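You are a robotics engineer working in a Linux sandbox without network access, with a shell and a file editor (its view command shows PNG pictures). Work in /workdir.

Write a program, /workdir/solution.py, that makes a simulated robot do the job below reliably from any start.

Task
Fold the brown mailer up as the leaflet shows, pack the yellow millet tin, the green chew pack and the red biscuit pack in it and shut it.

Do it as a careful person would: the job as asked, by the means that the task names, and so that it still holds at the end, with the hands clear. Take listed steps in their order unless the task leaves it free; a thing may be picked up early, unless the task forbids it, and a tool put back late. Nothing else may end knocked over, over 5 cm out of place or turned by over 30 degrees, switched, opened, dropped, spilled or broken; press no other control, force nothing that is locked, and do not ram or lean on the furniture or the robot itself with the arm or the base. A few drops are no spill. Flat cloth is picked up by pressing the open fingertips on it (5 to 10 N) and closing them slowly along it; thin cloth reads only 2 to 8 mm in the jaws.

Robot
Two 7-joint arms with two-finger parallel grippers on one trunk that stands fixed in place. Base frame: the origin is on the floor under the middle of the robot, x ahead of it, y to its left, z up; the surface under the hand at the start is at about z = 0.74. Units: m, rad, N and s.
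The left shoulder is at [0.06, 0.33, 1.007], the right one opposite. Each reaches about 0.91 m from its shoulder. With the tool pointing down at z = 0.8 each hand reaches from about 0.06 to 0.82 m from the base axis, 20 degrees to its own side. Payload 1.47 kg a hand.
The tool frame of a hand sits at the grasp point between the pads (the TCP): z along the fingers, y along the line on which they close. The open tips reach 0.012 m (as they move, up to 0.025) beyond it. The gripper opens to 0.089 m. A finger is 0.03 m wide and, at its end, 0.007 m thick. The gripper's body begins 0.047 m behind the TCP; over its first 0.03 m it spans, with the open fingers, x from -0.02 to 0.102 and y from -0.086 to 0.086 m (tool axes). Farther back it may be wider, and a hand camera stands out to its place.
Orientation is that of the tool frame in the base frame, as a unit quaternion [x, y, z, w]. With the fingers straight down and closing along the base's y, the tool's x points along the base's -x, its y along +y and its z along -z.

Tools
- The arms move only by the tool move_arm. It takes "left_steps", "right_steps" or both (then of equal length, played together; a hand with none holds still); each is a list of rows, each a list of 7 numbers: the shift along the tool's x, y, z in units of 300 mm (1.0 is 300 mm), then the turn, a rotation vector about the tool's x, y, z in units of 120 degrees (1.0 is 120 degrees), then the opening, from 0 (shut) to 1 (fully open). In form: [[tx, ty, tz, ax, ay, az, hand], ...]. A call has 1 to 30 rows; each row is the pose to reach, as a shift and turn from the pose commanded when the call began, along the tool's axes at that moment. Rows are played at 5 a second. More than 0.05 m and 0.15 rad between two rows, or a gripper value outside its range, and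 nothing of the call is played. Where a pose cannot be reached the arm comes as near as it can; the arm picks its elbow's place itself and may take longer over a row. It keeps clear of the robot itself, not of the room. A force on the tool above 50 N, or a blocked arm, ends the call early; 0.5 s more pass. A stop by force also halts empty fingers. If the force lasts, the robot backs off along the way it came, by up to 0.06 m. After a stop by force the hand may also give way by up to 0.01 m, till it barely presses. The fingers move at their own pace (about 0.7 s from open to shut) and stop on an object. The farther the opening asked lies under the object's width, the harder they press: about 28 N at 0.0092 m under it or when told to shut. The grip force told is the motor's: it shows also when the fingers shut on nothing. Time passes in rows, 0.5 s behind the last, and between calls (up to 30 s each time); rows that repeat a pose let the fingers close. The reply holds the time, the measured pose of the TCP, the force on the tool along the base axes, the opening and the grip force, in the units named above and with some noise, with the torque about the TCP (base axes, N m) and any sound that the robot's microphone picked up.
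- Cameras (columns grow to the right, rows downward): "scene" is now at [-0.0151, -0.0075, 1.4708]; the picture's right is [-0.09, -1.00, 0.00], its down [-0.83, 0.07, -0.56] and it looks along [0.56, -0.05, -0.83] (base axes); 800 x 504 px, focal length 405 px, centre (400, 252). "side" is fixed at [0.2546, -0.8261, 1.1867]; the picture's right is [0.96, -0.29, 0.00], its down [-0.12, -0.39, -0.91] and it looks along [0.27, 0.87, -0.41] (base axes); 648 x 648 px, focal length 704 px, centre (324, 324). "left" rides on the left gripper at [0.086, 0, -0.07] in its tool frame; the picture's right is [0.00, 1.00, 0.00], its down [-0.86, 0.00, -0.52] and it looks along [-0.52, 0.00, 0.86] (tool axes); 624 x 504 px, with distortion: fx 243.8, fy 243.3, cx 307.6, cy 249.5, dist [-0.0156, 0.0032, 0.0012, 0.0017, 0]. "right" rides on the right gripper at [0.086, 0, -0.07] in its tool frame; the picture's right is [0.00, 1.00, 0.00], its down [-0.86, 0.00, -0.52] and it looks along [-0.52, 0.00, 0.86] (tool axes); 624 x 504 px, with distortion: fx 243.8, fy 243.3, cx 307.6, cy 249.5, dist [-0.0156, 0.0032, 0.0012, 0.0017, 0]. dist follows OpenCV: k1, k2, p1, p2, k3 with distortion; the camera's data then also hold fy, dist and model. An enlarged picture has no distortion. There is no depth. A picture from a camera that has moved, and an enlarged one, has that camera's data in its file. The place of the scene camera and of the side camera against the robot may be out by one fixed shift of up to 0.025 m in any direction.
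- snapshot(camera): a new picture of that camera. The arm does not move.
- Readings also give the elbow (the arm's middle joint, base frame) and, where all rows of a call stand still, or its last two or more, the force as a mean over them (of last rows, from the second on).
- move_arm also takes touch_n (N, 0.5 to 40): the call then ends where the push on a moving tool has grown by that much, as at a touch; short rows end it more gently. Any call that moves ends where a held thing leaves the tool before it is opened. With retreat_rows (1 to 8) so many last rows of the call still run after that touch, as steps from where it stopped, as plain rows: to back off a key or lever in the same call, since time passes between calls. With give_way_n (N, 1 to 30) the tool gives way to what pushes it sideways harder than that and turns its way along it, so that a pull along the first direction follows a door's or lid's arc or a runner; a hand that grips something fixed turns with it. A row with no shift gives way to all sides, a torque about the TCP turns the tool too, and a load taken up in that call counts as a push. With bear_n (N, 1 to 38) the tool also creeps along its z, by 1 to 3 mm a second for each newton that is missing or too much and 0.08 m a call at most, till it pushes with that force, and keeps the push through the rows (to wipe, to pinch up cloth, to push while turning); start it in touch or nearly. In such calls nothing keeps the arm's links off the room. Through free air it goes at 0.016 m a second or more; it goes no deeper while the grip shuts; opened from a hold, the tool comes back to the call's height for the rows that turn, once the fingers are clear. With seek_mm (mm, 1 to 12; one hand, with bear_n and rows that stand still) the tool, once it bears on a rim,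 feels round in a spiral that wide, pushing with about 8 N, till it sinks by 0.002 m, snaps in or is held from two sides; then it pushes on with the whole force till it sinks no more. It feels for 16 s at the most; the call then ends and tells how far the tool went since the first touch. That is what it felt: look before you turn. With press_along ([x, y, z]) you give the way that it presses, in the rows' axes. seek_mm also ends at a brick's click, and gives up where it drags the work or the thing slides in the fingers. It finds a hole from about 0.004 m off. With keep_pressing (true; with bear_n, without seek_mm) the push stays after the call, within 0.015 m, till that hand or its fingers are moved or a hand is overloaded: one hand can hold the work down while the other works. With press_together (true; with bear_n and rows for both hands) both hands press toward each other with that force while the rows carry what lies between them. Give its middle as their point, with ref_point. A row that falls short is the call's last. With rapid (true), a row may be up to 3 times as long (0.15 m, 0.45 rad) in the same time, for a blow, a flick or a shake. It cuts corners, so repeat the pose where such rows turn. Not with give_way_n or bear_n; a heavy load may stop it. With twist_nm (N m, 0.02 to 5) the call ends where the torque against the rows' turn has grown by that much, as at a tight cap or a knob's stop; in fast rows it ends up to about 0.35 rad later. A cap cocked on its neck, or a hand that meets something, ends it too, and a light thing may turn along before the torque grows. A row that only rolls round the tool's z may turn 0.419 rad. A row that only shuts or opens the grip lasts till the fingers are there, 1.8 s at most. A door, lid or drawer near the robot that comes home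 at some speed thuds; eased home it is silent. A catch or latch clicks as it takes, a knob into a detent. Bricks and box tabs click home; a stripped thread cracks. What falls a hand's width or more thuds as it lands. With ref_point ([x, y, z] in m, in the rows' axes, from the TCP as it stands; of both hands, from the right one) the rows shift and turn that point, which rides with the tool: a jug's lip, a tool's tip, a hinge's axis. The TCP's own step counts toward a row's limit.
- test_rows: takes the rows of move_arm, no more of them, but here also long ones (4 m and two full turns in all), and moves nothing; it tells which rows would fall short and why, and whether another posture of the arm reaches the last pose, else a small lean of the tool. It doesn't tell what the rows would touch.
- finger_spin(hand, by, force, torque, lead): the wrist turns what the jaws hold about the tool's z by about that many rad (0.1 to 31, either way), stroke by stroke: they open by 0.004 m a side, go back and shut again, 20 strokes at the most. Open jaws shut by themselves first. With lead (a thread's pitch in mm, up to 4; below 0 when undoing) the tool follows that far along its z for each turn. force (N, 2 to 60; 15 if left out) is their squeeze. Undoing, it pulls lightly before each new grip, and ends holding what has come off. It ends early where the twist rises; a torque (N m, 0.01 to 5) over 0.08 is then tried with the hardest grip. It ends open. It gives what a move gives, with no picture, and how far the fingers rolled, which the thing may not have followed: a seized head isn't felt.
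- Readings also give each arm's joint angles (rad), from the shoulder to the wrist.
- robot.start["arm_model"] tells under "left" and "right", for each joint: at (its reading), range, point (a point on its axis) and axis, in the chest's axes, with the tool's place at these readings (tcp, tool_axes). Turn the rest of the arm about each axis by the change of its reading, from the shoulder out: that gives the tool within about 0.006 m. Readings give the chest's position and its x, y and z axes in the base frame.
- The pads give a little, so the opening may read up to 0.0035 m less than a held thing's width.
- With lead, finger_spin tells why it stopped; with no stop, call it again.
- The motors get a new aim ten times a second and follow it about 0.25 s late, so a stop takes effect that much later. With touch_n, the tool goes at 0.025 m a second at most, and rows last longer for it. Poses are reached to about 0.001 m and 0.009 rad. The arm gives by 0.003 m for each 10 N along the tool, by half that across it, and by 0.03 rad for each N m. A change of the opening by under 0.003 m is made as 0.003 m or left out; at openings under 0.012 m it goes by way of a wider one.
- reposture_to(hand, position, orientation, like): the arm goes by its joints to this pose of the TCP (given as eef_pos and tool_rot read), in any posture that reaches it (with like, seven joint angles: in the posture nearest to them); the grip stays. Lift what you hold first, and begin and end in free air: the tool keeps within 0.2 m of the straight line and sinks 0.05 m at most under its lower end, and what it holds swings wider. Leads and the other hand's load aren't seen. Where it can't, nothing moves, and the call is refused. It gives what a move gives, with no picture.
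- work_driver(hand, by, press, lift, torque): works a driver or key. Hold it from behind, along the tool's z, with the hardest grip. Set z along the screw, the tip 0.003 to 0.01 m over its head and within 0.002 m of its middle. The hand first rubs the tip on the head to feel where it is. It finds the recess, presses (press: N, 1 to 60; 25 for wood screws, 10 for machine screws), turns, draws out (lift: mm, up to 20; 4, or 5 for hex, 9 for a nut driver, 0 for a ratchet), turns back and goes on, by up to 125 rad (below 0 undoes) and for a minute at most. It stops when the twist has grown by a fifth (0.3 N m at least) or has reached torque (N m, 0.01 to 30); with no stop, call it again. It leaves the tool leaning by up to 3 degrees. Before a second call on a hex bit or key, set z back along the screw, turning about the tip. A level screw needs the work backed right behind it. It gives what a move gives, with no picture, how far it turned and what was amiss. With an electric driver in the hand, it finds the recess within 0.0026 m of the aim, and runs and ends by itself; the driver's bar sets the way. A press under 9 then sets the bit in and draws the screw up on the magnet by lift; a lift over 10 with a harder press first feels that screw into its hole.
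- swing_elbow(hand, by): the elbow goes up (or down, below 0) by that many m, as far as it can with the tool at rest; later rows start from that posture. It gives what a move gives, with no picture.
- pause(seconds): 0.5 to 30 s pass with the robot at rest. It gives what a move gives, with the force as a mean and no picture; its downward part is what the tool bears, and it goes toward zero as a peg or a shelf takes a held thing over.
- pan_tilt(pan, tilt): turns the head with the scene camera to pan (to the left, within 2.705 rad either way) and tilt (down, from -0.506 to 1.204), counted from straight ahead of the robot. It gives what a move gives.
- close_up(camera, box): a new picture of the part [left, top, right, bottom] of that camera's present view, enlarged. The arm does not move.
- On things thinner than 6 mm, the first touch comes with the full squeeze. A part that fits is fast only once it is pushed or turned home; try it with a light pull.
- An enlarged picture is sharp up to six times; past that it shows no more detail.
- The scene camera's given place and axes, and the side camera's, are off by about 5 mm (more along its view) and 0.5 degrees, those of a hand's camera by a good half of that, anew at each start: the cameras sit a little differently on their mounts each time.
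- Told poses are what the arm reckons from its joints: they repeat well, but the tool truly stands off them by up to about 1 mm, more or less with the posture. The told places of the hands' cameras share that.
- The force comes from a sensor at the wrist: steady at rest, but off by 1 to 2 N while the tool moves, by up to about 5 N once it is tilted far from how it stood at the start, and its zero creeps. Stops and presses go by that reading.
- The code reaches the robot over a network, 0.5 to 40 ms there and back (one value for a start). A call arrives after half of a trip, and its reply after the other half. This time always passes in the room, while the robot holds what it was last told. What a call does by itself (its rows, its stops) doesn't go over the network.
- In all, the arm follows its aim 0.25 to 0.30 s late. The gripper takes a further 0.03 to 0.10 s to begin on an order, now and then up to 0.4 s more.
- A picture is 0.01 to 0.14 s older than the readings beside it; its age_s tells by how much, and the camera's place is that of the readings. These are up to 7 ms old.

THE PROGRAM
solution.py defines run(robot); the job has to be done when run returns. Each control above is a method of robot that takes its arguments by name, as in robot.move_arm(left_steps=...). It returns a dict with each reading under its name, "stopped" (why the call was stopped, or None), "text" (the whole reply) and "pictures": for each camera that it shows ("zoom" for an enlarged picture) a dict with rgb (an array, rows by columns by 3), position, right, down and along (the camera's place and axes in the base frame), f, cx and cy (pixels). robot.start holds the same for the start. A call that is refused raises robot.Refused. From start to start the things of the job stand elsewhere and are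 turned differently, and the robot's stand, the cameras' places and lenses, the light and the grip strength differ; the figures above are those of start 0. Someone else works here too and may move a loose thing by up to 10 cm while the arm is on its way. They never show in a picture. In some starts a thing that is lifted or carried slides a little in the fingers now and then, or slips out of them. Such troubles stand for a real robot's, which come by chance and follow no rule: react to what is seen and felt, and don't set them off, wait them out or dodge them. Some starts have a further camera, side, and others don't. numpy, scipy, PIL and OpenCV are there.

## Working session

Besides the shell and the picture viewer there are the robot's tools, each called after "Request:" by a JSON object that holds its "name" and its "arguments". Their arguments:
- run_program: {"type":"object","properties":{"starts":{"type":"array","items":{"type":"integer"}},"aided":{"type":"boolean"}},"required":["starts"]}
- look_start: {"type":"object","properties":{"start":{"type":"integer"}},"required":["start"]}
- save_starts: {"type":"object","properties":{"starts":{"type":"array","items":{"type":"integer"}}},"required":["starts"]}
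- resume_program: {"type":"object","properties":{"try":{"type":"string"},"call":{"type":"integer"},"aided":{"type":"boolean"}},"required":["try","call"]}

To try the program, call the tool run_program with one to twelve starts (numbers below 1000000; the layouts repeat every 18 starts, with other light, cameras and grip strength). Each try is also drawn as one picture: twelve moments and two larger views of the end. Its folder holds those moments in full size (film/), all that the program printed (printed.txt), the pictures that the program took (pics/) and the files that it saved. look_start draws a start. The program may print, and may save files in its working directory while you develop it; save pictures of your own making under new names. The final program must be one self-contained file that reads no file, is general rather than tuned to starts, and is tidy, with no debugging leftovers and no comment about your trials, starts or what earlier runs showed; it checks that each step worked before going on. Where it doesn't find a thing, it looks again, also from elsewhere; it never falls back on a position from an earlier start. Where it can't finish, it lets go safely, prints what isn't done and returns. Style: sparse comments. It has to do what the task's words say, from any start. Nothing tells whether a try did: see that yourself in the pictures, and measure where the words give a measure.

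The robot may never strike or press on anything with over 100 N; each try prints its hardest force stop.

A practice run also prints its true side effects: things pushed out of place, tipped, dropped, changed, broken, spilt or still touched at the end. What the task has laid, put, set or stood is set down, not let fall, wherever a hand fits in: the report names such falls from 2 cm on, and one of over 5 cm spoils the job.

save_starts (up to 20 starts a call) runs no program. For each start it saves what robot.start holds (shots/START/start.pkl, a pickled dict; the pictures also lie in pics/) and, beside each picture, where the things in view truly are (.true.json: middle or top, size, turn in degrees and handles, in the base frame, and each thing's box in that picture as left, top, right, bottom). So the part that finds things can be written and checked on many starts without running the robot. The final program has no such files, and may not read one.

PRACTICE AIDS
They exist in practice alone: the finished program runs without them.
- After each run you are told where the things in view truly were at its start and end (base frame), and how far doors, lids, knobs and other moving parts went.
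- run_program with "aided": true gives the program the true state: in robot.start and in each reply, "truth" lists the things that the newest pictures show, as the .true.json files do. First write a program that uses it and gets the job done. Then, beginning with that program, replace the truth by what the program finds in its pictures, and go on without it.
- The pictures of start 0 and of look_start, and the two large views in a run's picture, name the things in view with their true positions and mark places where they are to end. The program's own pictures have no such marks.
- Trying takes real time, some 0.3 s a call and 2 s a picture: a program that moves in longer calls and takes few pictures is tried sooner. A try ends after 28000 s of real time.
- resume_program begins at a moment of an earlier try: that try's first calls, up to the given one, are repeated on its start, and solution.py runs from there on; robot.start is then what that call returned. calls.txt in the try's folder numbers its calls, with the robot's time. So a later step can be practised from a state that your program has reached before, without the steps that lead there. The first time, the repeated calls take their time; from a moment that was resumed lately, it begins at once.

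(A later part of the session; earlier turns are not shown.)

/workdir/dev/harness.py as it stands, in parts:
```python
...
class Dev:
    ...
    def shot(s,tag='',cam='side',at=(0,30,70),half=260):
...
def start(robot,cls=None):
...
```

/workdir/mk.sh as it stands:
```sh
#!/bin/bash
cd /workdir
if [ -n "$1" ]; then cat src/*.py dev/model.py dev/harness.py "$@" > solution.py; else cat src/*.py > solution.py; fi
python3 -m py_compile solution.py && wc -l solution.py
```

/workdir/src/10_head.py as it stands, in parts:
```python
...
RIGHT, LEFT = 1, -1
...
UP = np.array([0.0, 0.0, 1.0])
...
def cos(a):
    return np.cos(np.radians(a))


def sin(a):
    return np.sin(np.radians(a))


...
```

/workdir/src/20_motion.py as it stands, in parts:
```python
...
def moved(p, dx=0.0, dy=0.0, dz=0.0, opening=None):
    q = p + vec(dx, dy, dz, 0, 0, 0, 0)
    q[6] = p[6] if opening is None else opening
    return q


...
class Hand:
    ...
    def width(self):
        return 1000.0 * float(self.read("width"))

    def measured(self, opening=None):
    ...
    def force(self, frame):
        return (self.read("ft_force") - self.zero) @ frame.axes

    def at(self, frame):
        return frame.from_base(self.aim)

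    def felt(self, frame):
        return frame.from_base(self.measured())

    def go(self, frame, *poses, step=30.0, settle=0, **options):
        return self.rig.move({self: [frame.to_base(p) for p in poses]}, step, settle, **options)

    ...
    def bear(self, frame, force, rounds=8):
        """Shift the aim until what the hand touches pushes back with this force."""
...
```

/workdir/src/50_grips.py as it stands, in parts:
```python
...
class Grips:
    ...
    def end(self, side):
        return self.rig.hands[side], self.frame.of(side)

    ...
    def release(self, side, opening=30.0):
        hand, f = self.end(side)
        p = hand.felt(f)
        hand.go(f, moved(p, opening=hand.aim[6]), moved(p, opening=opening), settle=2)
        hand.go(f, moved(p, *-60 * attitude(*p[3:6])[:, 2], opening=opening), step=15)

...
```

```bash
cd /workdir; cat src/50_grips.py src/60_fold.py
```

```text
PARK = (250, 0, 230)


class Grips:
    """Ways to come to the mailer and to hold it. All are planned for the right hand and mirrored for the left."""

    def __init__(self, rig):
        self.rig, self.frame, self.angle = rig, None, {}

    def end(self, side):
        return self.rig.hands[side], self.frame.of(side)

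    def park(self, side, cam=None):
        hand, home = self.rig.hands[side], Frame(450, 0, side=side)
        p = hand.at(home)
        aside = pose(PARK, np.clip(p[3], -360, -120 if np.hypot(*p[4:6]) > 5 else -90), opening=p[6])
        goal = pose(PARK, aside[3] if cam is None else cam, opening=p[6])
        if np.abs(p - goal).max() > 2:
            hand.go(home, moved(p, dz=max(0, 170 - p[2])), aside, step=45)
            hand.unwind(home, goal)

    def reach(self, side, goal, height=170.0):
        """Come to a pose from above, having turned the wrist well off to the hand's own side."""
        hand, f = self.end(side)
        if abs(goal[3] - hand.at(f)[3]) > 45:
            self.park(side, goal[3])
        p = hand.at(f)
        hand.go(f, moved(p, dz=max(0, height - p[2])), moved(goal, dz=max(0, height - goal[2])), goal, settle=2)
        hand.tare()

    def hold(self, side, x, y, force=18.0, lean=(25, 0), cam=-360, opening=0.0, z=2 * HALF, height=170.0):
        hand, f = self.end(side)
        spot = against((x, y, z), UP, cam, lean, opening)
        self.reach(side, moved(spot, dz=12), height)
        hand.go(f, moved(spot, dz=-0.3 * force), step=5, settle=1)
        hand.bear(f, force * UP)

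    def let_go(self, side):
        hand, f = self.end(side)
        hand.go(f, moved(hand.felt(f), dz=1, opening=hand.aim[6]), moved(hand.felt(f), dz=15, opening=hand.aim[6]), step=6)

    @staticmethod
    def on_front(angle, r=34.0, opening=0.0):
        return pose(Crease((42, -56.3, HALF), (0, -1, 0)).at(angle, r), -360, (15, angle - 90), opening)

    def grip_front(self, side):
        """Take the front wall between the fingers and stand it upright."""
        hand, f = self.end(side)
        angle = self.angle["front"]
        self.reach(side, self.on_front(angle, 85, 36))
        hand.go(f, self.on_front(angle, opening=36), step=15)
        hand.go(f, self.on_front(angle, opening=10), self.on_front(angle), settle=3)
        if not 1.5 < hand.width() < 5:
            raise Failed("missed the front wall")
        hand.go(f, self.on_front(90), step=5, settle=1)

    def pinch_end(self, side):
        """Take both ears at one end, or the finished side wall, between the fingers."""
        hand, f = self.end(side)
        self.reach(side, pose((96, 0, 90), -90, opening=44))
        hand.go(f, pose((96, 0, 30), -90, opening=44), step=15)
        hand.go(f, pose((95, 0, 30), -90, opening=16), pose((95, 0, 30), -90), settle=3)
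        self.note(f"pinch w={hand.width():.1f}")  # dev
        if not 1.5 < hand.width() < 12:
            raise Failed("missed the end of the box")

    def release(self, side, opening=30.0):
        hand, f = self.end(side)
        p = hand.felt(f)
        hand.go(f, moved(p, opening=hand.aim[6]), moved(p, opening=opening), settle=2)
        hand.go(f, moved(p, *-60 * attitude(*p[3:6])[:, 2], opening=opening), step=15)

    def drag(self, x, y, spin):
        """Slide the flat blank under one finger of each hand, to a place and by a turn."""
        start = self.frame.origin[:2]

        def stage(t, side):
            return Frame(*(start + t * (vec(x, y) - start)), -90 + (t - 0.5) * spin, side)

        spot = against((105, 0, 2 * HALF), UP, -270, (15, 0))
        hands = list(self.rig.hands.values())
        for hand in hands:
            if hand.aim[2] > TABLE + 60:
                self.park(hand.side, -270)
        self.rig.move({h: [stage(0, h.side).to_base(moved(spot, dz=dz)) for dz in (40, 12)] for h in hands}, settle=2)
        for hand in hands:
            hand.tare()
        self.rig.move({h: [stage(0, h.side).to_base(moved(spot, dz=-3))] for h in hands}, step=5, settle=1)
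        for hand in hands:
            hand.bear(stage(0, hand.side), 7 * UP, 3)
        aims = {h: h.at(stage(0, h.side)) for h in hands}
        self.rig.move({h: [stage(t, h.side).to_base(aims[h]) for t in np.linspace(0, 1, 7)] for h in hands}, step=8, settle=1)
        self.note("dragged")  # dev
        self.rig.move({h: [moved(h.aim, dz=6), moved(h.aim, dz=40)] for h in hands}, step=15)


class Folds(Grips):
    def engage(self, hand, f, out, preload, on_table):
        """Creep against a cut edge until it pushes back, with the tip kept on the table if it stands there."""
        for _ in range(14):
            force = hand.force(f)
            lack = preload + 0.8 * on_table - force @ out
            if abs(lack) < 0.8:
                return
            sink = np.clip(0.4 * (force[2] - 2.5), -1.5, 1.0) - 0.2 * lack / preload if on_table else 0.0
            stride = 3.5 if lack > preload - 0.5 else 2.0
            hand.go(f, moved(hand.at(f), *(sink * UP - np.clip(0.6 * lack, -2, stride) * out)), step=2, settle=1)
        if hand.force(f) @ out < preload / 2:
            raise Failed("found no edge to lift")

    def carry(self, hand, f, crease, radius, angles, preload, lean=0.0):
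        """Lead the engaged edge round its crease. False if it slipped off the finger."""
        for a0, a1 in zip(angles, angles[1:]):
            start = moved(hand.at(f), *-crease.at(a0, radius))
            way = [moved(start, *crease.at(a, radius - 0.3)) for a in np.linspace(a0, a1, 5)[1:]]
            for p, a in zip(way, np.linspace(a0, a1, 5)[1:]):
                p[4] += np.interp(a, (50, 90), (0, lean)) - np.interp(a0, (50, 90), (0, lean))
            hand.go(f, *way, step=10, settle=1)
            force = hand.force(f)
            self.note(f"carry {a1} rad={force @ crease.along(a1):.1f} tan={force @ crease.outward(a1):.1f}")  # dev
            if np.linalg.norm(force) < 0.7:
                hand.go(f, moved(hand.at(f), *(25 * crease.away + 5 * UP)), step=8)
                return False
            lack = preload * np.interp(a1, (30, 60), (1.0, 0.4)) - force @ crease.along(a1)
            if a1 < 60 and abs(lack) > 0.8:
                hand.go(f, moved(hand.at(f), *-np.clip(0.4 * lack, -2, 1.5) * crease.along(a1)))
        return True

    def ease_off(self, hand, f, crease, radius, a0, a1):
        start = moved(hand.at(f), *-crease.at(a0, radius))
        way = [moved(start, *crease.at(a, radius)) for a in np.linspace(a0, a1, 6)[1:]]
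        hand.go(f, *way, moved(way[-1], *25 * crease.along(min(a1, 30))), step=12)

    def lift_front(self, side):
        """Hook up the front wall where it overhangs the table."""
        hand, f = self.end(side)
        crease = Crease((50, -56.3, HALF), (0, -1, 0))
        self.reach(side, pose((50, -148, 15), -270, (0, -12)))
        hand.go(f, pose((50, -146, -8), -270, (0, -12)), pose((50, -139, -8), -270, (0, -12)), step=6, settle=2)
        self.engage(hand, f, crease.away, 5.5, False)
        if not self.carry(hand, f, crease, 66, (0, 8, 16, 26, 38, 55, 92), 5.5):
            raise Failed("the front wall slipped off the finger")
        self.ease_off(hand, f, crease, 66, 92, 40)

    def lift_back(self, side):
        """Raise the lid and back wall by the edge of a wing. Friction on the cut edge lifts them just far
        enough to stay off the table; then the finger takes them from lower down."""
        hand, f = self.end(side)
        crease, radius, out = Crease((110, 56.3, HALF), (0, 1, 0)), 161.9, rz(-19) @ vec(0, 1, 0)

        def beside(gap, z):
            return pose(crease.at(0, radius + gap) + FINGER * out + (z - HALF) * UP, -379)

        self.reach(side, beside(10, 14))
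        for preload in (6, 7, 8, 8, 9):
            hand.go(f, beside(4, 10), beside(4, -1), step=4, settle=2)
            self.engage(hand, f, out, preload, True)
            lifted = self.carry(hand, f, crease, radius, (0, 1, 2.5, 6, 14, 25, 38), preload)
            if lifted:
                self.ease_off(hand, f, crease, radius, 38, 10)
            hand.go(f, beside(20, 14), beside(18, 3.5), step=8, settle=2)
            hand.tare()
            self.note("rest")  # dev
            if lifted:
                break
        hand.go(f, beside(7, 3.5), step=4, settle=1)
        self.engage(hand, f, out, 3.0, False)
        if not self.carry(hand, f, crease, radius, (9, 17, 27, 38, 50, 65, 85, 105), 4.0, 12.0):
            raise Failed("the lid slipped off the finger")
        self.ease_off(hand, f, crease, radius, 105, 45)

    def overfold(self, side, sense):
        """Push the front (sense -1) or back wall far past upright, so that it springs back to nearly upright."""
        hand, f = self.end(side)
        away = vec(0, sense, 0)

        def finger(a, x=55.0, r=56.0):
            lean = np.interp(a, (110, 122, 147), (0, 15, 5)) if sense > 0 else 0
            return pose(Crease((x, sense * 56.3, HALF), away).at(a, r, HALF) + FINGER * away, -360, (12, lean))

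        far = (112, 148) if sense > 0 else (-35, 56)
        first = self.angle["back" if sense > 0 else "front"] - (8 if sense > 0 else 18)
        self.reach(side, finger(first, far[0], far[1] + 35), 260 if sense > 0 else 170)
        hand.go(f, *(finger(a, *far) for a in np.linspace(first, 122, 18)), step=14)
        self.note("122")  # dev
        inward = [finger(124, 55, far[1] - 3), finger(126)] if sense > 0 else []
        x = 55 if sense > 0 else far[0]
        hand.go(f, *inward, finger(135, x), step=12, settle=1)
        for a in (142, 148, 153, 157):
            hand.go(f, finger(a, x), step=4, settle=1)
            self.note(f"over {a}")  # dev
            if np.linalg.norm(hand.force(f)) > 11:
                break
        outward = [finger(120, 55, far[1] - 3)] if sense > 0 else []
        hand.go(f, finger(135, x), finger(122, x), *outward, *(finger(a, *far) for a in np.linspace(118, 66, 8)),
                finger(66, far[0], far[1] + 35), step=14)
        self.note("free")  # dev

    def sweep(self, side, finger, behind, top):
        """Fold a small panel inward with the side of a finger, the hand lying out to the side."""
        hand, f = self.end(side)
        start = moved(finger(0), dy=behind)
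        self.reach(side, moved(start, 60, 0, 15))
        hand.go(f, start, step=15)
        self.note("at")  # dev
        hand.go(f, *(finger(a) for a in np.linspace(0, 90, 10)), step=10)
        self.note("90")  # dev
        hand.go(f, *(finger(a) for a in np.linspace(90, top, 10)), step=8, settle=1)
        self.note("top")  # dev
        hand.go(f, *(finger(a) for a in np.linspace(top, 72, 8)), moved(finger(72), 50, 0, 25), step=12)
        self.note("free")  # dev

    def fold_ear(self, side, sense):
        """An ear is first pushed low down and far out, since else its wall gives way in its stead."""
        def finger(a):
            wall = np.interp(a, (0, 40, 90, 168), (78, 86, 86, 70)) if sense > 0 else 90
            hinge = (95, sense * (56.3 + 31 * cos(wall)), HALF + 31 * sin(wall))
            crease = Crease(hinge, (1, 0, 0), (0, -sense * sin(wall), cos(wall)))
            return crease.push(a, 47, -270, (np.interp(a, (40, 90), (55, 60)), 0))

        self.sweep(side, finger, 25 * sense, 168)

    def fold_wing(self, side):
        crease = Crease((87.4, 57.5, 124), (1, 0, 0), (0, -1, 0))
        self.sweep(side, lambda a: crease.push(a, 45, -270, (75, -a / 25)), 32, 182)

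    def erect(self, side):
        """Press on the top edges of both ears and close the fingers, which draws both long walls upright."""
        hand, f = self.end(side)
        self.reach(side, pose((98, 0, 84), -360, (0, -2), 84))
        for y, z, opening in ((0, 62, 84), (-1, 57, 76), (-2, 53, 68), (-3, 49, 62), (-4, 45, 58)):
            hand.go(f, pose((98, y, z), -360, (0, -2), opening), step=3, settle=1)
            self.note(f"erect {opening} z={hand.felt(f)[2]:.1f}")  # dev

    def roll(self, side):
        """Stand the outer wall up, turn the inner wall over it with one finger while the other backs it, and pinch."""
        hand, f = self.end(side)
        holder, g = self.end(-side)
        outer = Crease((98.3, 6, HALF), (1, 0, 0))
        top, inner = Crease((98.3, 6, 67.55), UP, (-1, 0, 0)), Crease((91.7, 6, 67.55), UP, (-1, 0, 0))

        def finger(crease, a, r, out, opening):
            return against(crease.at(a, r, HALF), crease.outward(a), -270, (out, -35), opening, -1)

        def backed(a):
            out, opening = np.interp(a, (90, 170), (20, 0)), 50.0
            for _ in range(4):
                p = finger(inner, a, np.interp(a, (90, 160), (46, 36)), out, opening)
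                opening += 100.2 - (p[:3] + attitude(*p[3:6]) @ vec(0, opening / 2, 0))[0]
            return p

        wide = backed(90)[6]

        def under(a):
            lean = np.interp(a, (30, 90), (40, 20)), np.interp(a, (15, 70), (0, -35))
            opening = np.interp(a, (35, 80), (0, wide))
            return pose(outer.at(a, 119, HALF), -270, lean, opening, (0, -opening / 2 - FINGER, 0))

        self.reach(side, moved(under(5), 45, 0, 5))
        held = holder.at(g)
        holder.go(g, moved(held, dz=10) + vec(0, 0, 0, 0, 4.5, 0, 0), step=4, settle=1)
        hand.go(f, under(5), step=10)
        holder.go(g, moved(held, dz=-2), step=4, settle=1)
        self.note("under")  # dev
        hand.go(f, *(under(a) for a in np.linspace(5, 90, 18)), step=12, settle=1)
        self.note("outer")  # dev
        hand.go(f, *(finger(top, a, 52.6, 20, wide) for a in np.linspace(0, 90, 11)), step=8, settle=1)
        self.note("top")  # dev
        hand.go(f, *(backed(a) for a in np.linspace(90, 172, 18)), step=5, settle=1)
        self.note(f"inner w={hand.width():.1f}")  # dev
        cage = pose((95, 14, 33), -270, (0, -35), 12.5)
        hand.go(f, cage, step=4, settle=2)
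        hand.tare()
        self.note(f"cage w={hand.width():.1f}")  # dev
        for _ in range(8):
            hand.go(f, moved(hand.at(f), dz=-3), step=3, settle=1)
            self.note(f"down z={hand.felt(f)[2]:.1f}")  # dev
            if hand.force(f)[2] > 15:
                break
        hand.go(f, moved(hand.at(f), opening=0), settle=3)
        self.note(f"pinch w={hand.width():.1f}")  # dev
        hand.bear(f, 28 * UP)
        self.note(f"pressed z={hand.felt(f)[2]:.1f}")  # dev
        self.release(side)
        self.note("released")  # dev

    def seat(self, side):
        """Press on top of a rolled wall, so that its tabs click into the floor. Returns the height of its top."""
        hand, f = self.end(side)
        spot = against((93, -6, 70), UP, -270, (0, -28))
        self.reach(side, moved(spot, dz=14), 0)
        hand.go(f, moved(spot, dz=-2), step=4, settle=1)
        for force in (14, 26, 3):
            hand.bear(f, force * UP)
            self.note(f"seat z={hand.felt(f)[2] - spot[2] + 70:.1f}")  # dev
        height = hand.felt(f)[2] - spot[2] + 70
        self.let_go(side)
        return height
```

```bash
cd /workdir; cat dev/harness.py dev/p1.py dev/t1.py dev/model.py dev/off.py; cat out.sh
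```

```text
import pickle, time as _time
np.set_printoptions(precision=1, suppress=True, linewidth=220)
_TN={'front wall':'front','back wall':'back','lid':'lid','tuck flap':'flap'}
for _s,_n in NAME.items():
    for _a,_b in (('front ear','front ear'),('back ear','back ear'),('lid wing','wing'),('outer wall','outer'),('wall top','top'),('inner wall','inner')):
        _TN[f'{_n} {_a}']=(_b,_s)
def short(k): return k if isinstance(k,str) else NAME[k[1]][0].upper()+k[0].replace(' ear','E').replace('front','f').replace('back','b')
class Spy:
    """wraps the robot: keeps the truth, logs odd replies"""
    def __init__(s,robot):
        s._r=robot; s.start=robot.start; s.Refused=robot.Refused; s.th={}; s.ang={}; s.fresh=set(); s.calls=0; s.note(robot.start); s.pics=[]; s.cams={}
    def note(s,r):
        if 'truth' in r:
            s.fresh=set()
            for t in r['truth']:
                s.th[t['name']]=t
                if 'now' in t: k=_TN[t['name'][13:]]; s.ang[k]=t['now']; s.fresh.add(k)
    def __getattr__(s,name):
        f=getattr(s._r,name)
        def call(*a,**k):
            r=f(*a,**k); s.calls+=1; s.note(r)
            if name in('move_arm','pause','reposture_to','swing_elbow'):
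                ex=[l for l in r['text'].split('\n') if not l.startswith(('stops so','time','left_','right_','left joints','right joints','chest','head','truth'))]
                if ex: print(f'  >>#{s.calls}',' | '.join(ex)[:260])
            for n,p in r.get('pictures',{}).items():
                if n in('scene','side'): s.cams[n]=p
            return r
        return call
    def frame(s):
        m=s.th['brown mailer']; A=[[0,0]]; B=[m['centre'][:2]]
        for n,t in s.th.items():
            k=_TN.get(n[13:])
            if k in s.fresh and (k in('front','back') or k[0]=='outer'): A.append(PANELS[k][1]); B.append(t['pivot'][:2])
        A=np.array(A,float); B=np.array(B)*1000; a=A-A.mean(0); b=B-B.mean(0)
        yaw=m['yaw']
        if len(A)>2:
            y2=np.degrees(np.arctan2((a[:,0]*b[:,1]-a[:,1]*b[:,0]).sum(),(a*b).sum())); yaw+=np.clip(wrap(y2-yaw),-0.45,0.45)
        return Frame(*(B.mean(0)-rz(yaw)[:2,:2]@A.mean(0)),yaw)
class Dev:
    def __init__(s,job): s.j=job; s.spy=job.rig.robot
    def say(s,tag='',near=True):
        j=s.j; f=j.frame; spy=s.spy; t=spy.frame(); m=spy.th['brown mailer']
        out=f"#{spy.calls} {tag} d{f.local(t.origin)[:2]}/{wrap(t.yaw-f.yaw):.1f}"+(f" tilt{m['tilt']}" if m.get('tilt') else '')
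        old=getattr(s,'old',{}); ch={k:v for k,v in spy.ang.items() if abs(v-old.get(k,0))>1.0 or tag.startswith('CHECK') and abs(v)>1.5}; s.old={**old,**ch}
        out+=' '+' '.join(f"{short(k)}={v:.0f}" for k,v in ch.items())
        for h in j.rig.hands.values():
            F=h.force(f)
            if np.abs(F).max()>0.8: out+=f" F{h.name[0]}{F}"
        if near:
            ps={h.name:h.measured() for h in j.rig.hands.values()}; qs={h.name:h.read('joint angles') for h in j.rig.hands.values()}
            hh=hand_hand(ps['left'],ps['right']); aa,low=arm_arm(qs,ps)
            if hh[0]<25: out+=f" !hh{hh[0]:.0f}{hh[1]}"
            if aa<25: out+=f" !aa{aa:.0f}"
            if low<25: out+=f" !low{low:.0f}"
            for n,p in ps.items():
                if abs(qs[n][6])>2.9: out+=f" !q7{n[0]}{qs[n][6]:.1f}"
                c={k:v for k,v in hand_card(p,t,spy.ang).items() if v<8 and k[0]!='tip'}
                if c: out+=f" !{n[0]}:"+','.join(f"{k[0]}-{short(k[1])}{v:.0f}" for k,v in c.items())
                z=min((v[:,2].min()-740,k) for k,v in cloud(p).items() if k!='tip')
                if z[0]<15: out+=f" !{n[0]}z{z[0]:.0f}{z[1]}"
        print(out)
    def q(s):
        print('   ',' '.join(h.name[0]+str(np.round(h.read('joint angles'),2).tolist()) for h in s.j.rig.hands.values()))
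    def shot(s,tag='',cam='side',at=(0,30,70),half=260):
        spy=s.spy; c=spy.cams.get(cam) or spy.start['pictures'].get(cam)
        if c is None: c=spy.snapshot(camera=cam)['pictures'][cam]
        v=s.j.frame.world(at)/1000-np.array(c['position']); z=v@c['along']
        u=c['cx']+c['f']*(v@c['right'])/z; w=c['cy']+c['f']*(v@c['down'])/z; d=c['f']*half/1000/z
        H,W=c['rgb'].shape[:2]; e=d*H/W
        r=spy.close_up(camera=cam,box=[int(max(0,u-d)),int(max(0,w-e)),int(min(W,u+d)),int(min(H,w+e))])
        im=r['pictures']['zoom']['rgb']; im=cv2.resize(im,(int(im.shape[1]*420/im.shape[0]),420),interpolation=cv2.INTER_AREA)
        im=((im/255.)**0.8*255).astype('u1'); cv2.putText(im,f'{spy.calls} {tag}',(4,16),0,0.55,(255,255,0),2); spy.pics.append(im)
        rows=[[]]
        for p in spy.pics[-12:]:
            if sum(q.shape[1] for q in rows[-1])+p.shape[1]>1760: rows.append([])
            rows[-1].append(p)
        W=max(sum(q.shape[1] for q in r) for r in rows)
        cv2.imwrite('shots.png',np.vstack([np.pad(np.hstack(r),((0,0),(0,W-sum(q.shape[1] for q in r)),(0,0))) for r in rows])[...,::-1])

EDGES={0:300,1:350,2:400,3:350,4:350,5:400,6:300,7:350,8:350,9:300,10:300,11:250,12:350,13:300,14:300,15:250,16:400,17:300}
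TINS=[(600,274),(528,185),(591,289),(595,308),(658,289),(484,370),(728,50),(573,291),(472,360),(528,264),(678,356),(463,267),(645,334),(666,159),(503,408),(531,177),(634,356),(515,312)]
def start(robot,cls=None):
    spy=Spy(robot); j=(cls or globals().get('Job') or globals().get('Lid') or Folds)(Rig(spy)); j.frame=Frame(450,0)
    if 'brown mailer' not in spy.th: spy.snapshot(camera='scene')
    j.frame=spy.frame(); j.dev=Dev(j); j.note=j.dev.say
    def look(): j.frame=spy.frame(); j.angle=dict(spy.ang)
    j.look=look; look()
    tin=spy.th.get('yellow millet tin')
    j.layout=int(np.argmin(np.hypot(*(np.array(TINS)-1000*np.array(tin['centre'][:2])).T))) if tin else -1
    j.edge=EDGES.get(j.layout,300)-2; print('layout',j.layout)
    return j,spy
def line_up(j):
    x0=j.edge+102
    for _ in range(8):
        j.look(); o=j.frame.origin; left=wrap(-90-j.frame.yaw)
        if abs(left)<2.5 and abs(o[0]-x0)<5 and abs(o[1])<25: return
        spin=np.clip(1.2*left,-55,55); k=1.15 if abs(left)<46 else 0.4
        j.drag(o[0]+k*(x0-o[0]),o[1]-min(k,1)*o[1],spin)
def walls(j):
    j.park(RIGHT,-270); j.hold(LEFT,0,8,20,(25,10)); j.look(); j.note('hold')
    j.lift_front(RIGHT); j.park(RIGHT,-379); j.let_go(LEFT)
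    j.hold(LEFT,0,0,18,(20,-25),height=0); j.look(); j.note('CHECK hold')
    j.lift_back(RIGHT); j.note('back up'); j.park(RIGHT); j.let_go(LEFT)
    j.hold(LEFT,185,0,20,opening=88); j.look(); j.note('CHECK hold')
    j.overfold(RIGHT,1); j.park(RIGHT); j.look(); j.overfold(RIGHT,-1); j.park(RIGHT,-270); j.let_go(LEFT); j.look(); j.note('CHECK walls')
def carry(j):
    j.grip_front(LEFT); hand,f=j.end(LEFT); p=hand.at(f)
    hand.go(Frame(500,0,side=LEFT),p,step=10,settle=1); j.look(); j.note('carried')
def ears(j):
    for s in (RIGHT,LEFT):
        if s==LEFT: j.grip_front(RIGHT); j.look()
        j.fold_ear(s,1); j.fold_ear(s,-1); j.park(s,-360); j.release(-s); j.park(-s,-270 if s==RIGHT else -90); j.look(); j.note('CHECK ears')
def sides(j):
    j.erect(LEFT); j.pinch_end(RIGHT); j.let_go(LEFT); j.park(LEFT,-270); j.look(); j.note('CHECK held')
    j.roll(LEFT); j.seat(LEFT); j.park(LEFT,-90); j.release(RIGHT); j.park(RIGHT,-270); j.look(); j.note('CHECK left')
    j.pinch_end(LEFT); j.look(); j.roll(RIGHT); j.seat(RIGHT); j.park(RIGHT,-270); j.release(LEFT); j.park(LEFT,-360); j.look(); j.note('CHECK box')
def run(robot):
    j,spy=start(robot); h=j.rig.hands[RIGHT]; h.aim=h.measured(0.0); hand,f=j.end(LEFT); hand.aim=hand.measured(12.5); o,g=j.end(RIGHT)
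    def say(t):
        a=spy.ang; s=LEFT; A,B,C=a['outer',s],a['top',s],a['inner',s]
        x=98.3+66.1*cos(A)+6.6*cos(A+B)+67*cos(A+B+C); z=1.45+66.1*sin(A)+6.6*sin(A+B)+67*sin(A+B+C)
        print(t,f"w={hand.width():.1f} z={hand.felt(f)[2]:.1f} F={hand.force(f)} {A} {B} {C} tab {x:.1f} {z:.1f} walls {a['front']} {a['back']}",''.join('*' for k in (('top',s),('inner',s),'front','back') if k in spy.fresh))
    hand.go(f,moved(hand.at(f),dz=-11),step=3,settle=1); hand.bear(f,8*UP); say('8')
    o.go(g,moved(o.at(g),opening=20),settle=3); say('far open')
    for F in (16,28): hand.bear(f,F*UP,3); say(F)
    hand.go(f,moved(hand.at(f),opening=0),settle=3); say('pinch')
    hand.go(f,moved(hand.at(f),opening=14),settle=3); say('open')
    for F in (16,8,4,16,30): hand.bear(f,F*UP,3); say(F)
    j.dev.shot('in','scene',at=(-80,0,40),half=90)
    j.release(LEFT); say('rel')
import numpy as np
from scipy.spatial.transform import Rotation as _R
_AM={'left':{'at':[0.75032,-0.27838,-0.09966,2.03418,-0.02793,1.38492,-2.48133],'point':[[0.06,0.33,0.0],[0.06,0.33,0.0],[0.0011,0.3849,0.2817],[0.0414,0.3545,0.2961],[0.32,0.1411,0.3088],[0.32,0.1411,0.3088],[0.38,0.0946,0.2118]],'axis':[[0.0,0.0,-1.0],[0.6819,0.7314,0.0],[0.201,-0.1874,-0.9615],[0.6086,0.793,-0.0273],[-0.7765,0.6023,0.1851],[0.6129,0.7901,0.0002],[0.0002,-0.0003,1.0]],'tcp':[0.38,0.0946,0.062]},
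'right':{'at':[1.32296,-0.70337,-0.73688,2.12564,-0.44942,1.57603,-2.42653],'point':[[0.06,-0.33,0.0],[0.06,-0.33,0.0],[0.0135,-0.5137,0.2234],[0.055,-0.4936,0.2486],[0.3354,-0.2947,0.3202],[0.3354,-0.2947,0.3202],[0.3928,-0.2449,0.2232]],'axis':[[0.0,0.0,1.0],[-0.9695,0.2452,0.0],[-0.1586,-0.6271,0.7626],[-0.5923,0.6784,0.4347],[0.755,0.6557,0.0054],[-0.6557,0.755,0.0003],[-0.0001,0.0003,-1.0]],'tcp':[0.3927,-0.2448,0.0735]}}
def fk(h,q):
    m=_AM[h]; R=np.eye(3); t=np.zeros(3); P=[]; A=[]
    for i in range(7):
        p=np.array(m['point'][i])*1000+[0,0,1007]; a=np.array(m['axis'][i]); a=a/np.linalg.norm(a)
        P.append(R@p+t); A.append(R@a)
        Ri=_R.from_rotvec(a*(q[i]-m['at'][i])).as_matrix(); t=t+R@(p-Ri@p); R=R@Ri
    return np.array(P),np.array(A),R@(np.array(m['tcp'])*1000+[0,0,1007])+t,R@np.diag([-1.,1,-1])
def capsules(h,q):
    P,A,_,R=fk(h,q); f=A[4]*np.sign(A[4]@(P[4]-P[3])); w=P[6]-R[:,2]*97
    return [(P[3],P[4]-f*170,55),(P[4]-f*170,P[4],50),(P[4]-A[5]*35,P[4]+A[5]*35,48),(P[4],w,42),(w,P[6],42),(P[1],P[2],65)]
def _box(x0,x1,y0,y1,z0,z1,x2=None,d=4.):
    n=lambda a,b:np.linspace(a,b,max(2,int(abs(b-a)/d)+2))
    X,Y,Z=np.meshgrid(n(x0,x1),n(y0,y1),n(z0,z1),indexing='ij'); m=np.ones(X.shape,bool); m[1:-1,1:-1,1:-1]=False
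    if x2: X=X*(x2+(1-x2)*(Z-z0)/(z1-z0))
    return np.stack([X[m],Y[m],Z[m]],1)
def _bar(a,b,r,hx):
    a,b=np.array(a,float),np.array(b,float); L=np.linalg.norm(b-a); u=(b-a)/L; v=np.array([-u[1],u[0]])
    B=_box(-hx,hx,-r,r,-r*0.7,L+r*0.7); yz=a+B[:,1:2]*v+B[:,2:3]*u
    return np.c_[B[:,0],yz]
_cache={}
def hand_cloud(o):
    k=int(round(o))
    if k not in _cache:
        w=k/2; t=np.sqrt(55**2-(w-9)**2)-29.9; parts={}
        tips=[];fing=[]
        for s in (1,-1):
            tips.append(_box(-15,15,w,w+6,t-40,t,d=3)*[1,s,1]); tips.append(_box(-8,8,w+6,w+13,t-40,t-10,d=3)*[1,s,1])
            ko=np.array([w+26,t-61]); d=ko-[35,-91]; d/=np.linalg.norm(d); el=np.array([35,-91])+d*46+np.array([d[1],-d[0]])*20
            fing+= [b*[1,s,1] for b in (_bar((w+11,t-46),ko,6,8),_bar((w+11,t-46),(20,-76),6,14),_bar(ko,el,6,6),_bar(el,(35,-91),6,6))]
        parts['tip']=np.vstack(tips); parts['link']=np.vstack(fing)
        parts['body']=np.vstack([_box(-25,25,-52,52,-150,-47,38/25,6),_box(-57,-34,-18,18,-121,-83,d=6)])
        parts['cam']=np.vstack([_box(76,106,-13,13,-100,-64,d=6),np.linspace((35,0,-128),(85,0,-92),12)])
        a=np.linspace(0,6.28,30); parts['wrist']=np.array([(39*np.cos(b),39*np.sin(b),z) for b in a for z in np.arange(-250,-145,10)])
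        _cache[k]=parts
    return _cache[k]
from scipy.spatial import cKDTree
def cloud(p):
    c,R=tcp(p); return {k:v@R.T+c for k,v in hand_cloud(max(p[6],0)).items()}
def hand_hand(p,q):
    A,B=cloud(p),cloud(q); T=cKDTree(np.vstack(list(B.values())))
    return min((T.query(v)[0].min(),k) for k,v in A.items())
def _seg(P,a,b):
    t=np.clip((P-a)@(b-a)/max((b-a)@(b-a),1e-9),0,1); return np.linalg.norm(P-a-t[:,None]*(b-a),axis=1)
def arm_arm(qs,ps):
    C={h:capsules(h,qs[h]) for h in qs}; best=1e9; low=1e9
    for h,o in (('left','right'),('right','left')):
        H=np.vstack(list(cloud(ps[o]).values()))
        for a,b,r in C[h]:
            best=min(best,_seg(H,a,b).min()-r); low=min(low,min(a[2],b[2])-r-740)
            for c,d,s in C[o]: best=min(best,_seg(np.linspace(c,d,12),a,b).min()-r-s)
    return best,low
def hand_card(p,frame,angles):
    out={}; C={k:frame.of(RIGHT).local(v) for k,v in cloud(p).items()}
    for name,(R,t) in placements(angles).items():
        poly=np.array(PANELS[name][3],float); a=poly; b=np.roll(poly,-1,0)
        for k,v in C.items():
            L=(v-t)@R; near=np.abs(L[:,2]-HALF)<30
            if not near.any(): continue
            L=L[near]; e=b-a; D=L[:,None,:2]-a; u=np.clip((D*e).sum(2)/(e*e).sum(1),0,1); d=np.linalg.norm(D-u[...,None]*e,axis=2).min(1)
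            cr=((a[:,1]>L[:,None,1])!=(b[:,1]>L[:,None,1]))&(L[:,None,0]<a[:,0]+(L[:,None,1]-a[:,1])*e[:,0]/np.where(e[:,1]==0,1e-9,e[:,1]))
            d[cr.sum(1)%2==1]=0
            m=np.hypot(d,np.maximum(np.abs(L[:,2]-HALF)-HALF,0)).min()
            if m<20: out[(k,name)]=round(float(m),1)
    return out
import numpy as np
for f in ('src/10_head.py','src/20_motion.py','src/30_blank.py','dev/model.py'): exec(open('/workdir/'+f).read())
LO=np.array([-3.054,-2.025,-3.054,-0.052,-3.054,-1.658,-3.054]); HI=np.array([3.054,2.059,3.054,3.159,3.054,3.107,3.054])
def ik(p,q0,h='right',nom=None,it=60):
    c,R=tcp(p); q=np.array(q0,float)
    for k in range(it):
        P,A,t,Q=fk(h,q); e=np.r_[c-t,200*Rotation.from_matrix(R@Q.T).as_rotvec()]
        J=np.vstack([np.cross(A,t-P).T,200*A.T]); Ji=J.T@np.linalg.inv(J@J.T+30*np.eye(6))
        d=Ji@e
        if nom is not None and k<it-10: d+=(np.eye(7)-Ji@J)@((nom-q)*[1,1,1,0,1,0,0])*0.3
        q=np.clip(q+d*min(1,0.3/max(np.abs(d).max(),1e-9)),LO,HI)
        if nom is None and np.abs(e).max()<0.05: break
    return q,np.abs(e).max()
NOM=np.array([0.8,-0.3,-0.5,1.8,-0.3,1.7,0])
def track(poses,x0,y0=0,nom=NOM):
    f=Frame(x0,y0); p0=f.to_base(pose((240,-20,230),poses[0][3])); q=NOM.copy(); q[6]=np.radians(-poses[0][3]-230)
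    q,e=ik(p0,q,nom=NOM); out=[]
    for p in poses:
        p=f.to_base(p)
        for k in range(1,7): q,e=ik(p0+(p-p0)*k/6,q,nom=nom,it=20)
        p0=p; out.append((q.copy(),e))
    return out
def show(tag,poses,xs=(385,510)):
    for x0 in xs:
        o=track(poses,x0); m=min((np.minimum(q-LO,HI-q).min(),int(np.minimum(q-LO,HI-q).argmin())+1) for q,e in o)
        low=min(min(min(a[2],b[2])-r-740 for a,b,r in capsules('right',q)) for q,e in o)
        print(f'{tag:14s} x0={x0} err={max(e for q,e in o):.1f} margin={m[0]:.2f}(j{m[1]}) low={low:.0f} q={np.round(o[-1][0],2)} elbow={fk("right",o[-1][0])[0][3].round()}')

F=Frame(480,0)
def clear(p,ang,skip=(),side=RIGHT):
    b=F.of(side).to_base(p); c={k:v for k,v in hand_card(b,F,ang).items() if not (k[0]=='tip' and k[1] in skip)}
    z=min(v[:,2].min()-743 for k,v in cloud(b).items() if k!='tip')
    m=min(c.items(),key=lambda t:t[1]) if c else (None,20)
    return (f"{m[1]:.0f}"+(f"({m[0][0]}-{m[0][1] if isinstance(m[0][1],str) else m[0][1][0]})" if m[1]<10 else '')+(f" z{z:.0f}" if z<15 else ''))
np.set_printoptions(precision=1,suppress=True,linewidth=200)
#!/bin/bash
# the part of the last run's print that the tool's reply cut off
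f=$(ls -d /workdir/runs/* | tail -1)/printed.txt; n=$(wc -c < $f); head -c $(( n > 2900 ? n - 2900 : 0 )) $f | cut -c1-${1:-200}
```

```bash
cd /workdir; sed -i "s/a\['front'\]/a.get('front')/; s/a\['back'\]/a.get('back')/; s/A,B,C=a\['outer',s\],a\['top',s\],a\['inner',s\]/A,B,C=a.get(('outer',s),90),a.get(('top',s),0),a.get(('inner',s),0)/" dev/t1.py; ./mk.sh dev/p1.py dev/t1.py; ls runs | tail -3; cat runs/036*/printed.txt | tail -30 | cut -c1-200
```

```text
795 solution.py
035_start0
036_start0
037_start0
layout 0
#4 under d[-0.9  0.5]/0.1 tilt1 RfE=90 RbE=90 Rwing=1 front=92 back=86 lid=-2 LfE=86 Linner=5 Ltop=6 Louter=10 !r:body-Rwing8 !l:link-Linner7
#5 outer d[-0.9  0.4]/0.4 LfE=90 Louter=89 LbE=89 Fr[0.2 0.9 0.7]
#6 top d[-0.3  0.4]/0.4 Linner=22 Ltop=68 Louter=90 Fr[0.9 0.9 1.6] Fl[-3.  -0.4  3.5]
  >>#7 stopped in row 19 (left hand): the held thing left the tool; the commanded pose is now the measured one
#8 inner w=16.3 d[0.1 0. ]/0.4 Linner=108 Ltop=63 Fr[ 1.4 -0.7  0.5] Fl[-1.   1.4  2.4] !aa17 !l:link-Louter4,link-Ltop5,body-Ltop6,body-Linner7
#9 cage w=10.3 d[-0.3  4. ]/-1.3 Linner=115 Fr[-0.4  2.4 -0.2] !aa20 !l:link-LfE7,link-Louter3,link-Ltop4,body-Ltop6,link-Linner6,body-Linner7
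#10 down z=30.1 d[-0.3  3.4]/-1.3 Linner=114 Fr[-1.2  2.9 -0.4] Fl[1.5 0.8 0.1] !aa20 !l:body-front7,link-Louter5,body-Louter7,link-Ltop6,body-Ltop3,link-Linner8,body-Linner4
#11 down z=26.6 d[-0.3  2.7]/-1.1 Ltop=62 Fr[-0.5  0.2  2.2] Fl[1.  1.5 0.4] !aa20 !l:body-front4,link-LfE8,body-LfE6,link-Louter5,body-Louter4,link-Ltop6,body-Ltop0,link-Linner7,body-Linner0
#12 down z=23.8 d[-0.3  2. ]/-0.8 Linner=115 Fr[-0.5 -0.6  2.2] Fl[1.  1.6 0. ] !aa22 !l:body-front1,body-LfE4,link-Louter6,body-Louter1,link-Ltop7,body-Ltop0,link-Linner6,body-Linner1
#13 down z=23.2 d[-0.3  1.7]/-0.5 Linner=114 Ltop=63 Fr[-1.4  2.  -0.5] Fl[0.4 0.9 5.3] !aa22 !l:body-front2,body-LfE3,link-Louter6,body-Louter0,link-Ltop7,body-Ltop0,link-Linner6,body-Linner1
#14 down z=22.3 d[-0.3  1.7]/-0.5 Linner=108 Ltop=68 Fr[-1.2  2.4 -0.6] Fl[ 0.  -1.8  9.7] !aa21 !l:body-front2,body-LfE2,link-Louter5,body-Louter0,link-Ltop7,body-Ltop0,link-Linner6,body-Linner0
#15 down z=21.9 d[-0.3  1.7]/-0.5 Linner=107 Ltop=70 Fr[-1.1  2.4 -0.6] Fl[-0.6 -2.8 15.1] !aa22 !l:body-front2,body-LfE2,link-Louter5,body-Louter0,link-Ltop7,body-Ltop0,link-Linner6,body-Linner0
#16 pinch w=9.5 d[-0.3  2.4]/-0.8 Linner=111 Fr[-0.5  1.8  1. ] Fl[-0.3 -2.1 16.9] !aa21 !l:body-front2,link-LfE7,body-LfE2,link-Louter4,body-Louter0,link-Ltop6,body-Ltop0,link-Linner5,body-Linner1
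#19 pressed z=21.6 d[-0.3  2.4]/-0.8  Fr[-0.5  3.2  0.3] Fl[ 0.  -0.3 27.9] !aa22 !l:body-front2,link-LfE7,body-LfE2,link-Louter4,body-Louter1,link-Ltop6,body-Ltop0,link-Linner4,body-Linner1
#21 released d[-2.3 -2. ]/1.6 RbE=89 Linner=79 Ltop=44 Louter=83 Fr[-1.4  0.7  1.7] Fl[-1.   2.4  0.1]
#27 CHECK left d[0. 0.]/0.0 RfE=86 RbE=83 front=76 back=78 LfE=87 Linner=67 Ltop=40 Louter=51 LbE=83 Fr[-0.1  1.1 -4.2] Fl[-0.7  1.9 -0.8]
```

Request:
{"name": "resume_program", "arguments": {"try": "036_start0", "call": 161, "aided": true}}

```text
start 0: the program ran to its end; ended at 386 s after 24 calls; force stops 0; side effects: treat mailer left side is still touched; treat mailer left roll is still touched; treat mailer left inner is still touched; picture: runs/038_start0/film.png
truly, at the start (base frame, m): brown mailer middle [0.453, -0.07, 0.741], turned -69.0 degrees; yellow millet tin middle [0.6, 0.274, 0.748], turned 97.0 degrees; brown mailer inside top [0.457, -0.068, 0.743], turned -69.0 degrees; green chew pack middle [0.386, -0.354, 0.748], turned 30.0 degrees; red biscuit pack middle [0.571, -0.404, 0.748], turned -151.0 degrees; brown mailer left wall top middle [0.393, 0.087, 0.741], turned to 0.0 degrees (shut 90.0, open 0.0); brown mailer left inner wall middle [0.38, 0.12, 0.741], turned to 0.0 degrees (shut 90.0, open 0.0); brown mailer left outer wall middle [0.406, 0.053, 0.741], turned to -0.0 degrees (shut 90.0, open 0.0); brown mailer right front ear middle [0.414, -0.213, 0.741], turned to -0.0 degrees (shut 90.0, open 0.0); brown mailer left front ear middle [0.328, 0.011, 0.741], turned to -0.0 degrees (shut 90.0, open 0.0); brown mailer left back ear middle [0.493, 0.074, 0.741], turned to 0.0 degrees (shut 90.0, open 0.0);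 brown mailer right outer wall middle [0.501, -0.192, 0.741], turned to -0.0 degrees (shut 90.0, open 0.0); brown mailer right wall top middle [0.514, -0.226, 0.741], turned to 0.0 degrees (shut 90.0, open 0.0); brown mailer right inner wall middle [0.527, -0.26, 0.741], turned to 0.0 degrees (shut 90.0, open 0.0); brown mailer front wall middle [0.37, -0.102, 0.741], turned to 0.0 degrees (shut 90.0, open 0.0); brown mailer left lid wing middle [0.579, 0.098, 0.741], turned to 0.0 degrees (shut 90.0, open 0.0)
truly, at the end (base frame, m): brown mailer middle [0.474, 0.012, 0.771], turned -89.0 degrees; yellow millet tin middle [0.6, 0.274, 0.748], turned 97.0 degrees; brown mailer inside top [0.478, 0.012, 0.772], turned -89.0 degrees; green chew pack middle [0.386, -0.354, 0.748], turned 30.0 degrees; red biscuit pack middle [0.571, -0.404, 0.748], turned -151.0 degrees; brown mailer right back ear middle [0.515, -0.091, 0.789], turned to 77.0 degrees (shut 90.0, open 0.0); brown mailer left inner wall middle [0.477, 0.087, 0.821], turned to 97.7 degrees (shut 90.0, open 0.0); brown mailer left outer wall middle [0.476, 0.106, 0.817], turned to 88.7 degrees (shut 90.0, open 0.0); brown mailer left wall top middle [0.48, 0.099, 0.851], turned to 58.6 degrees (shut 90.0, open 0.0); brown mailer left back ear middle [0.513, 0.103, 0.814], turned to 89.2 degrees (shut 90.0, open 0.0); brown mailer right outer wall middle [0.475, -0.119, 0.756], turned to 1.8 degrees (shut 90.0, open 0.0); brown mailer right front ear middle [0.443, -0.089, 0.797], turned to 86.0 degrees (shut 90.0, open 0.0); brown mailer right wall top middle [0.476, -0.155, 0.752], turned to 0.5 degrees (shut 90.0, open 0.0); brown mailer right lid wing middle [0.562, -0.112, 0.868], turned to 1.2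 degrees (shut 90.0, open 0.0); brown mailer front wall middle [0.416, 0.006, 0.81], turned to 81.5 degrees (shut 90.0, open 0.0); brown mailer right inner wall middle [0.477, -0.19, 0.749], turned to 0.4 degrees (shut 90.0, open 0.0)
truly, parts that move: brown mailer left wall top turns from 90 (shut) to 0 (open) degrees: 0 at the start, 0 to 70.7 on the way, 58.6 at the end; brown mailer left inner wall turns from 90 (shut) to 0 (open) degrees: 0 at the start, 0 to 115.3 on the way, 97.7 at the end; brown mailer left outer wall turns from 90 (shut) to 0 (open) degrees: -0 at the start, -0 to 90.3 on the way, 88.7 at the end; brown mailer right front ear turns from 90 (shut) to 0 (open) degrees: -0 at the start, -0 to 90.1 on the way, 86 at the end; brown mailer left front ear turns from 90 (shut) to 0 (open) degrees: -0 at the start, -0 to -0 on the way, -0 at the end; brown mailer left back ear turns from 90 (shut) to 0 (open) degrees: 0 at the start, 0 to 90.2 on the way, 89.2 at the end; brown mailer right outer wall turns from 90 (shut) to 0 (open) degrees: -0 at the start, -0 to 1.8 on the way, 1.8 at the end; brown mailer right wall top turns from 90 (shut) to 0 (open) degrees: 0 at the start, 0 to 0.5 on the way, 0.5 at the end
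layout 0
8 w=13.7 z=22.5 F=[-0.6  0.1  8. ] 89.9 65.3 110.5 tab 87.4 3.5 walls 91.3 None ***
far open w=13.7 z=22.1 F=[-0.6  0.4  6.8] 89.7 69.3 106.6 tab 87.3 3.1 walls 88.0 None ***
16 w=13.7 z=21.7 F=[ 0.   1.3 14.7] 89.7 69.9 106.1 tab 87.4 3.0 walls 82.2 None ***
28 w=13.7 z=21.0 F=[ 0.3 -1.6 27.5] 89.6 70.7 105.3 tab 87.4 3.0 walls 82.3 None ***
pinch w=11.8 z=20.7 F=[ 1.3 -0.5 27.6] 89.8 69.7 108.3 tab 89.8 2.9 walls 82.3 None ***
open w=14.4 z=21.0 F=[ 0.8  0.4 26.3] 90.3 69.1 106.6 tab 87.1 3.0 walls 82.4 None ***
16 w=14.8 z=21.2 F=[ 0.3  1.6 17.9] 90.3 69.1 106.6 tab 87.1 3.0 walls 82.4 None ***
8 w=14.8 z=21.8 F=[-0.7  1.3  8.8] 90.0 69.4 106.4 tab 87.2 3.1 walls 82.4 None ***
4 w=14.8 z=22.2 F=[-0.1  1.8  3. ] 90.1 69.1 106.7 tab 87.2 3.1 walls 82.4 None ***
16 w=14.4 z=21.4 F=[ 1.1 -0.1 15.2] 90.1 69.3 106.5 tab 87.2 3.0 walls 82.4 None ***
30 w=14.4 z=20.8 F=[-0.1 -0.4 29.5] 90.0 70.2 105.6 tab 87.2 3.0 walls 82.4 None ***
rel w=30.0 z=70.0 F=[ 0.   1.9 -0.5] 88.7 58.6 97.7 tab 65.9 10.4 walls 81.5 None ***
```

```bash
cd /workdir; cat > dev/t1.py <<'E'
def run(robot):
    j,spy=start(robot); h=j.rig.hands[RIGHT]; h.aim=h.measured(0.0); hand,f=j.end(LEFT); hand.aim=hand.measured(12.5); o,g=j.end(RIGHT)
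    def say(t):
        a=spy.ang; s=LEFT; A,B,C=a.get(('outer',s),90),a.get(('top',s),0),a.get(('inner',s),0)
        x=98.3+66.1*cos(A)+6.6*cos(A+B)+67*cos(A+B+C); z=1.45+66.1*sin(A)+6.6*sin(A+B)+67*sin(A+B+C)
        print(t,f"w={hand.width():.1f} z={hand.felt(f)[2]:.1f} F={hand.force(f)} {A} {B} {C} tab {x:.1f} {z:.1f} walls {a.get('front')} {a.get('back')} ears {a.get(('back ear',1))}",''.join('*' for k in (('top',s),('inner',s),'front','back') if k in spy.fresh))
    hand.go(f,moved(hand.at(f),dy=12,dz=-8),step=3,settle=1); say('low'); hand.bear(f,4*UP); say('4')
    o.go(g,moved(o.at(g),opening=20),settle=3); say('far open')
    hand.go(f,moved(hand.at(f),opening=0),settle=3); say('pinch')
    for F in (12,24): hand.bear(f,F*UP,3); say(F)
    hand.go(f,moved(hand.at(f),opening=14),settle=3); say('open')
    for F in (16,28): hand.bear(f,F*UP,3); say(F)
    j.dev.shot('in','scene',at=(-80,0,40),half=90)
    j.release(LEFT); say('rel')
E
./mk.sh dev/p1.py dev/t1.py
```

```text
795 solution.py
```

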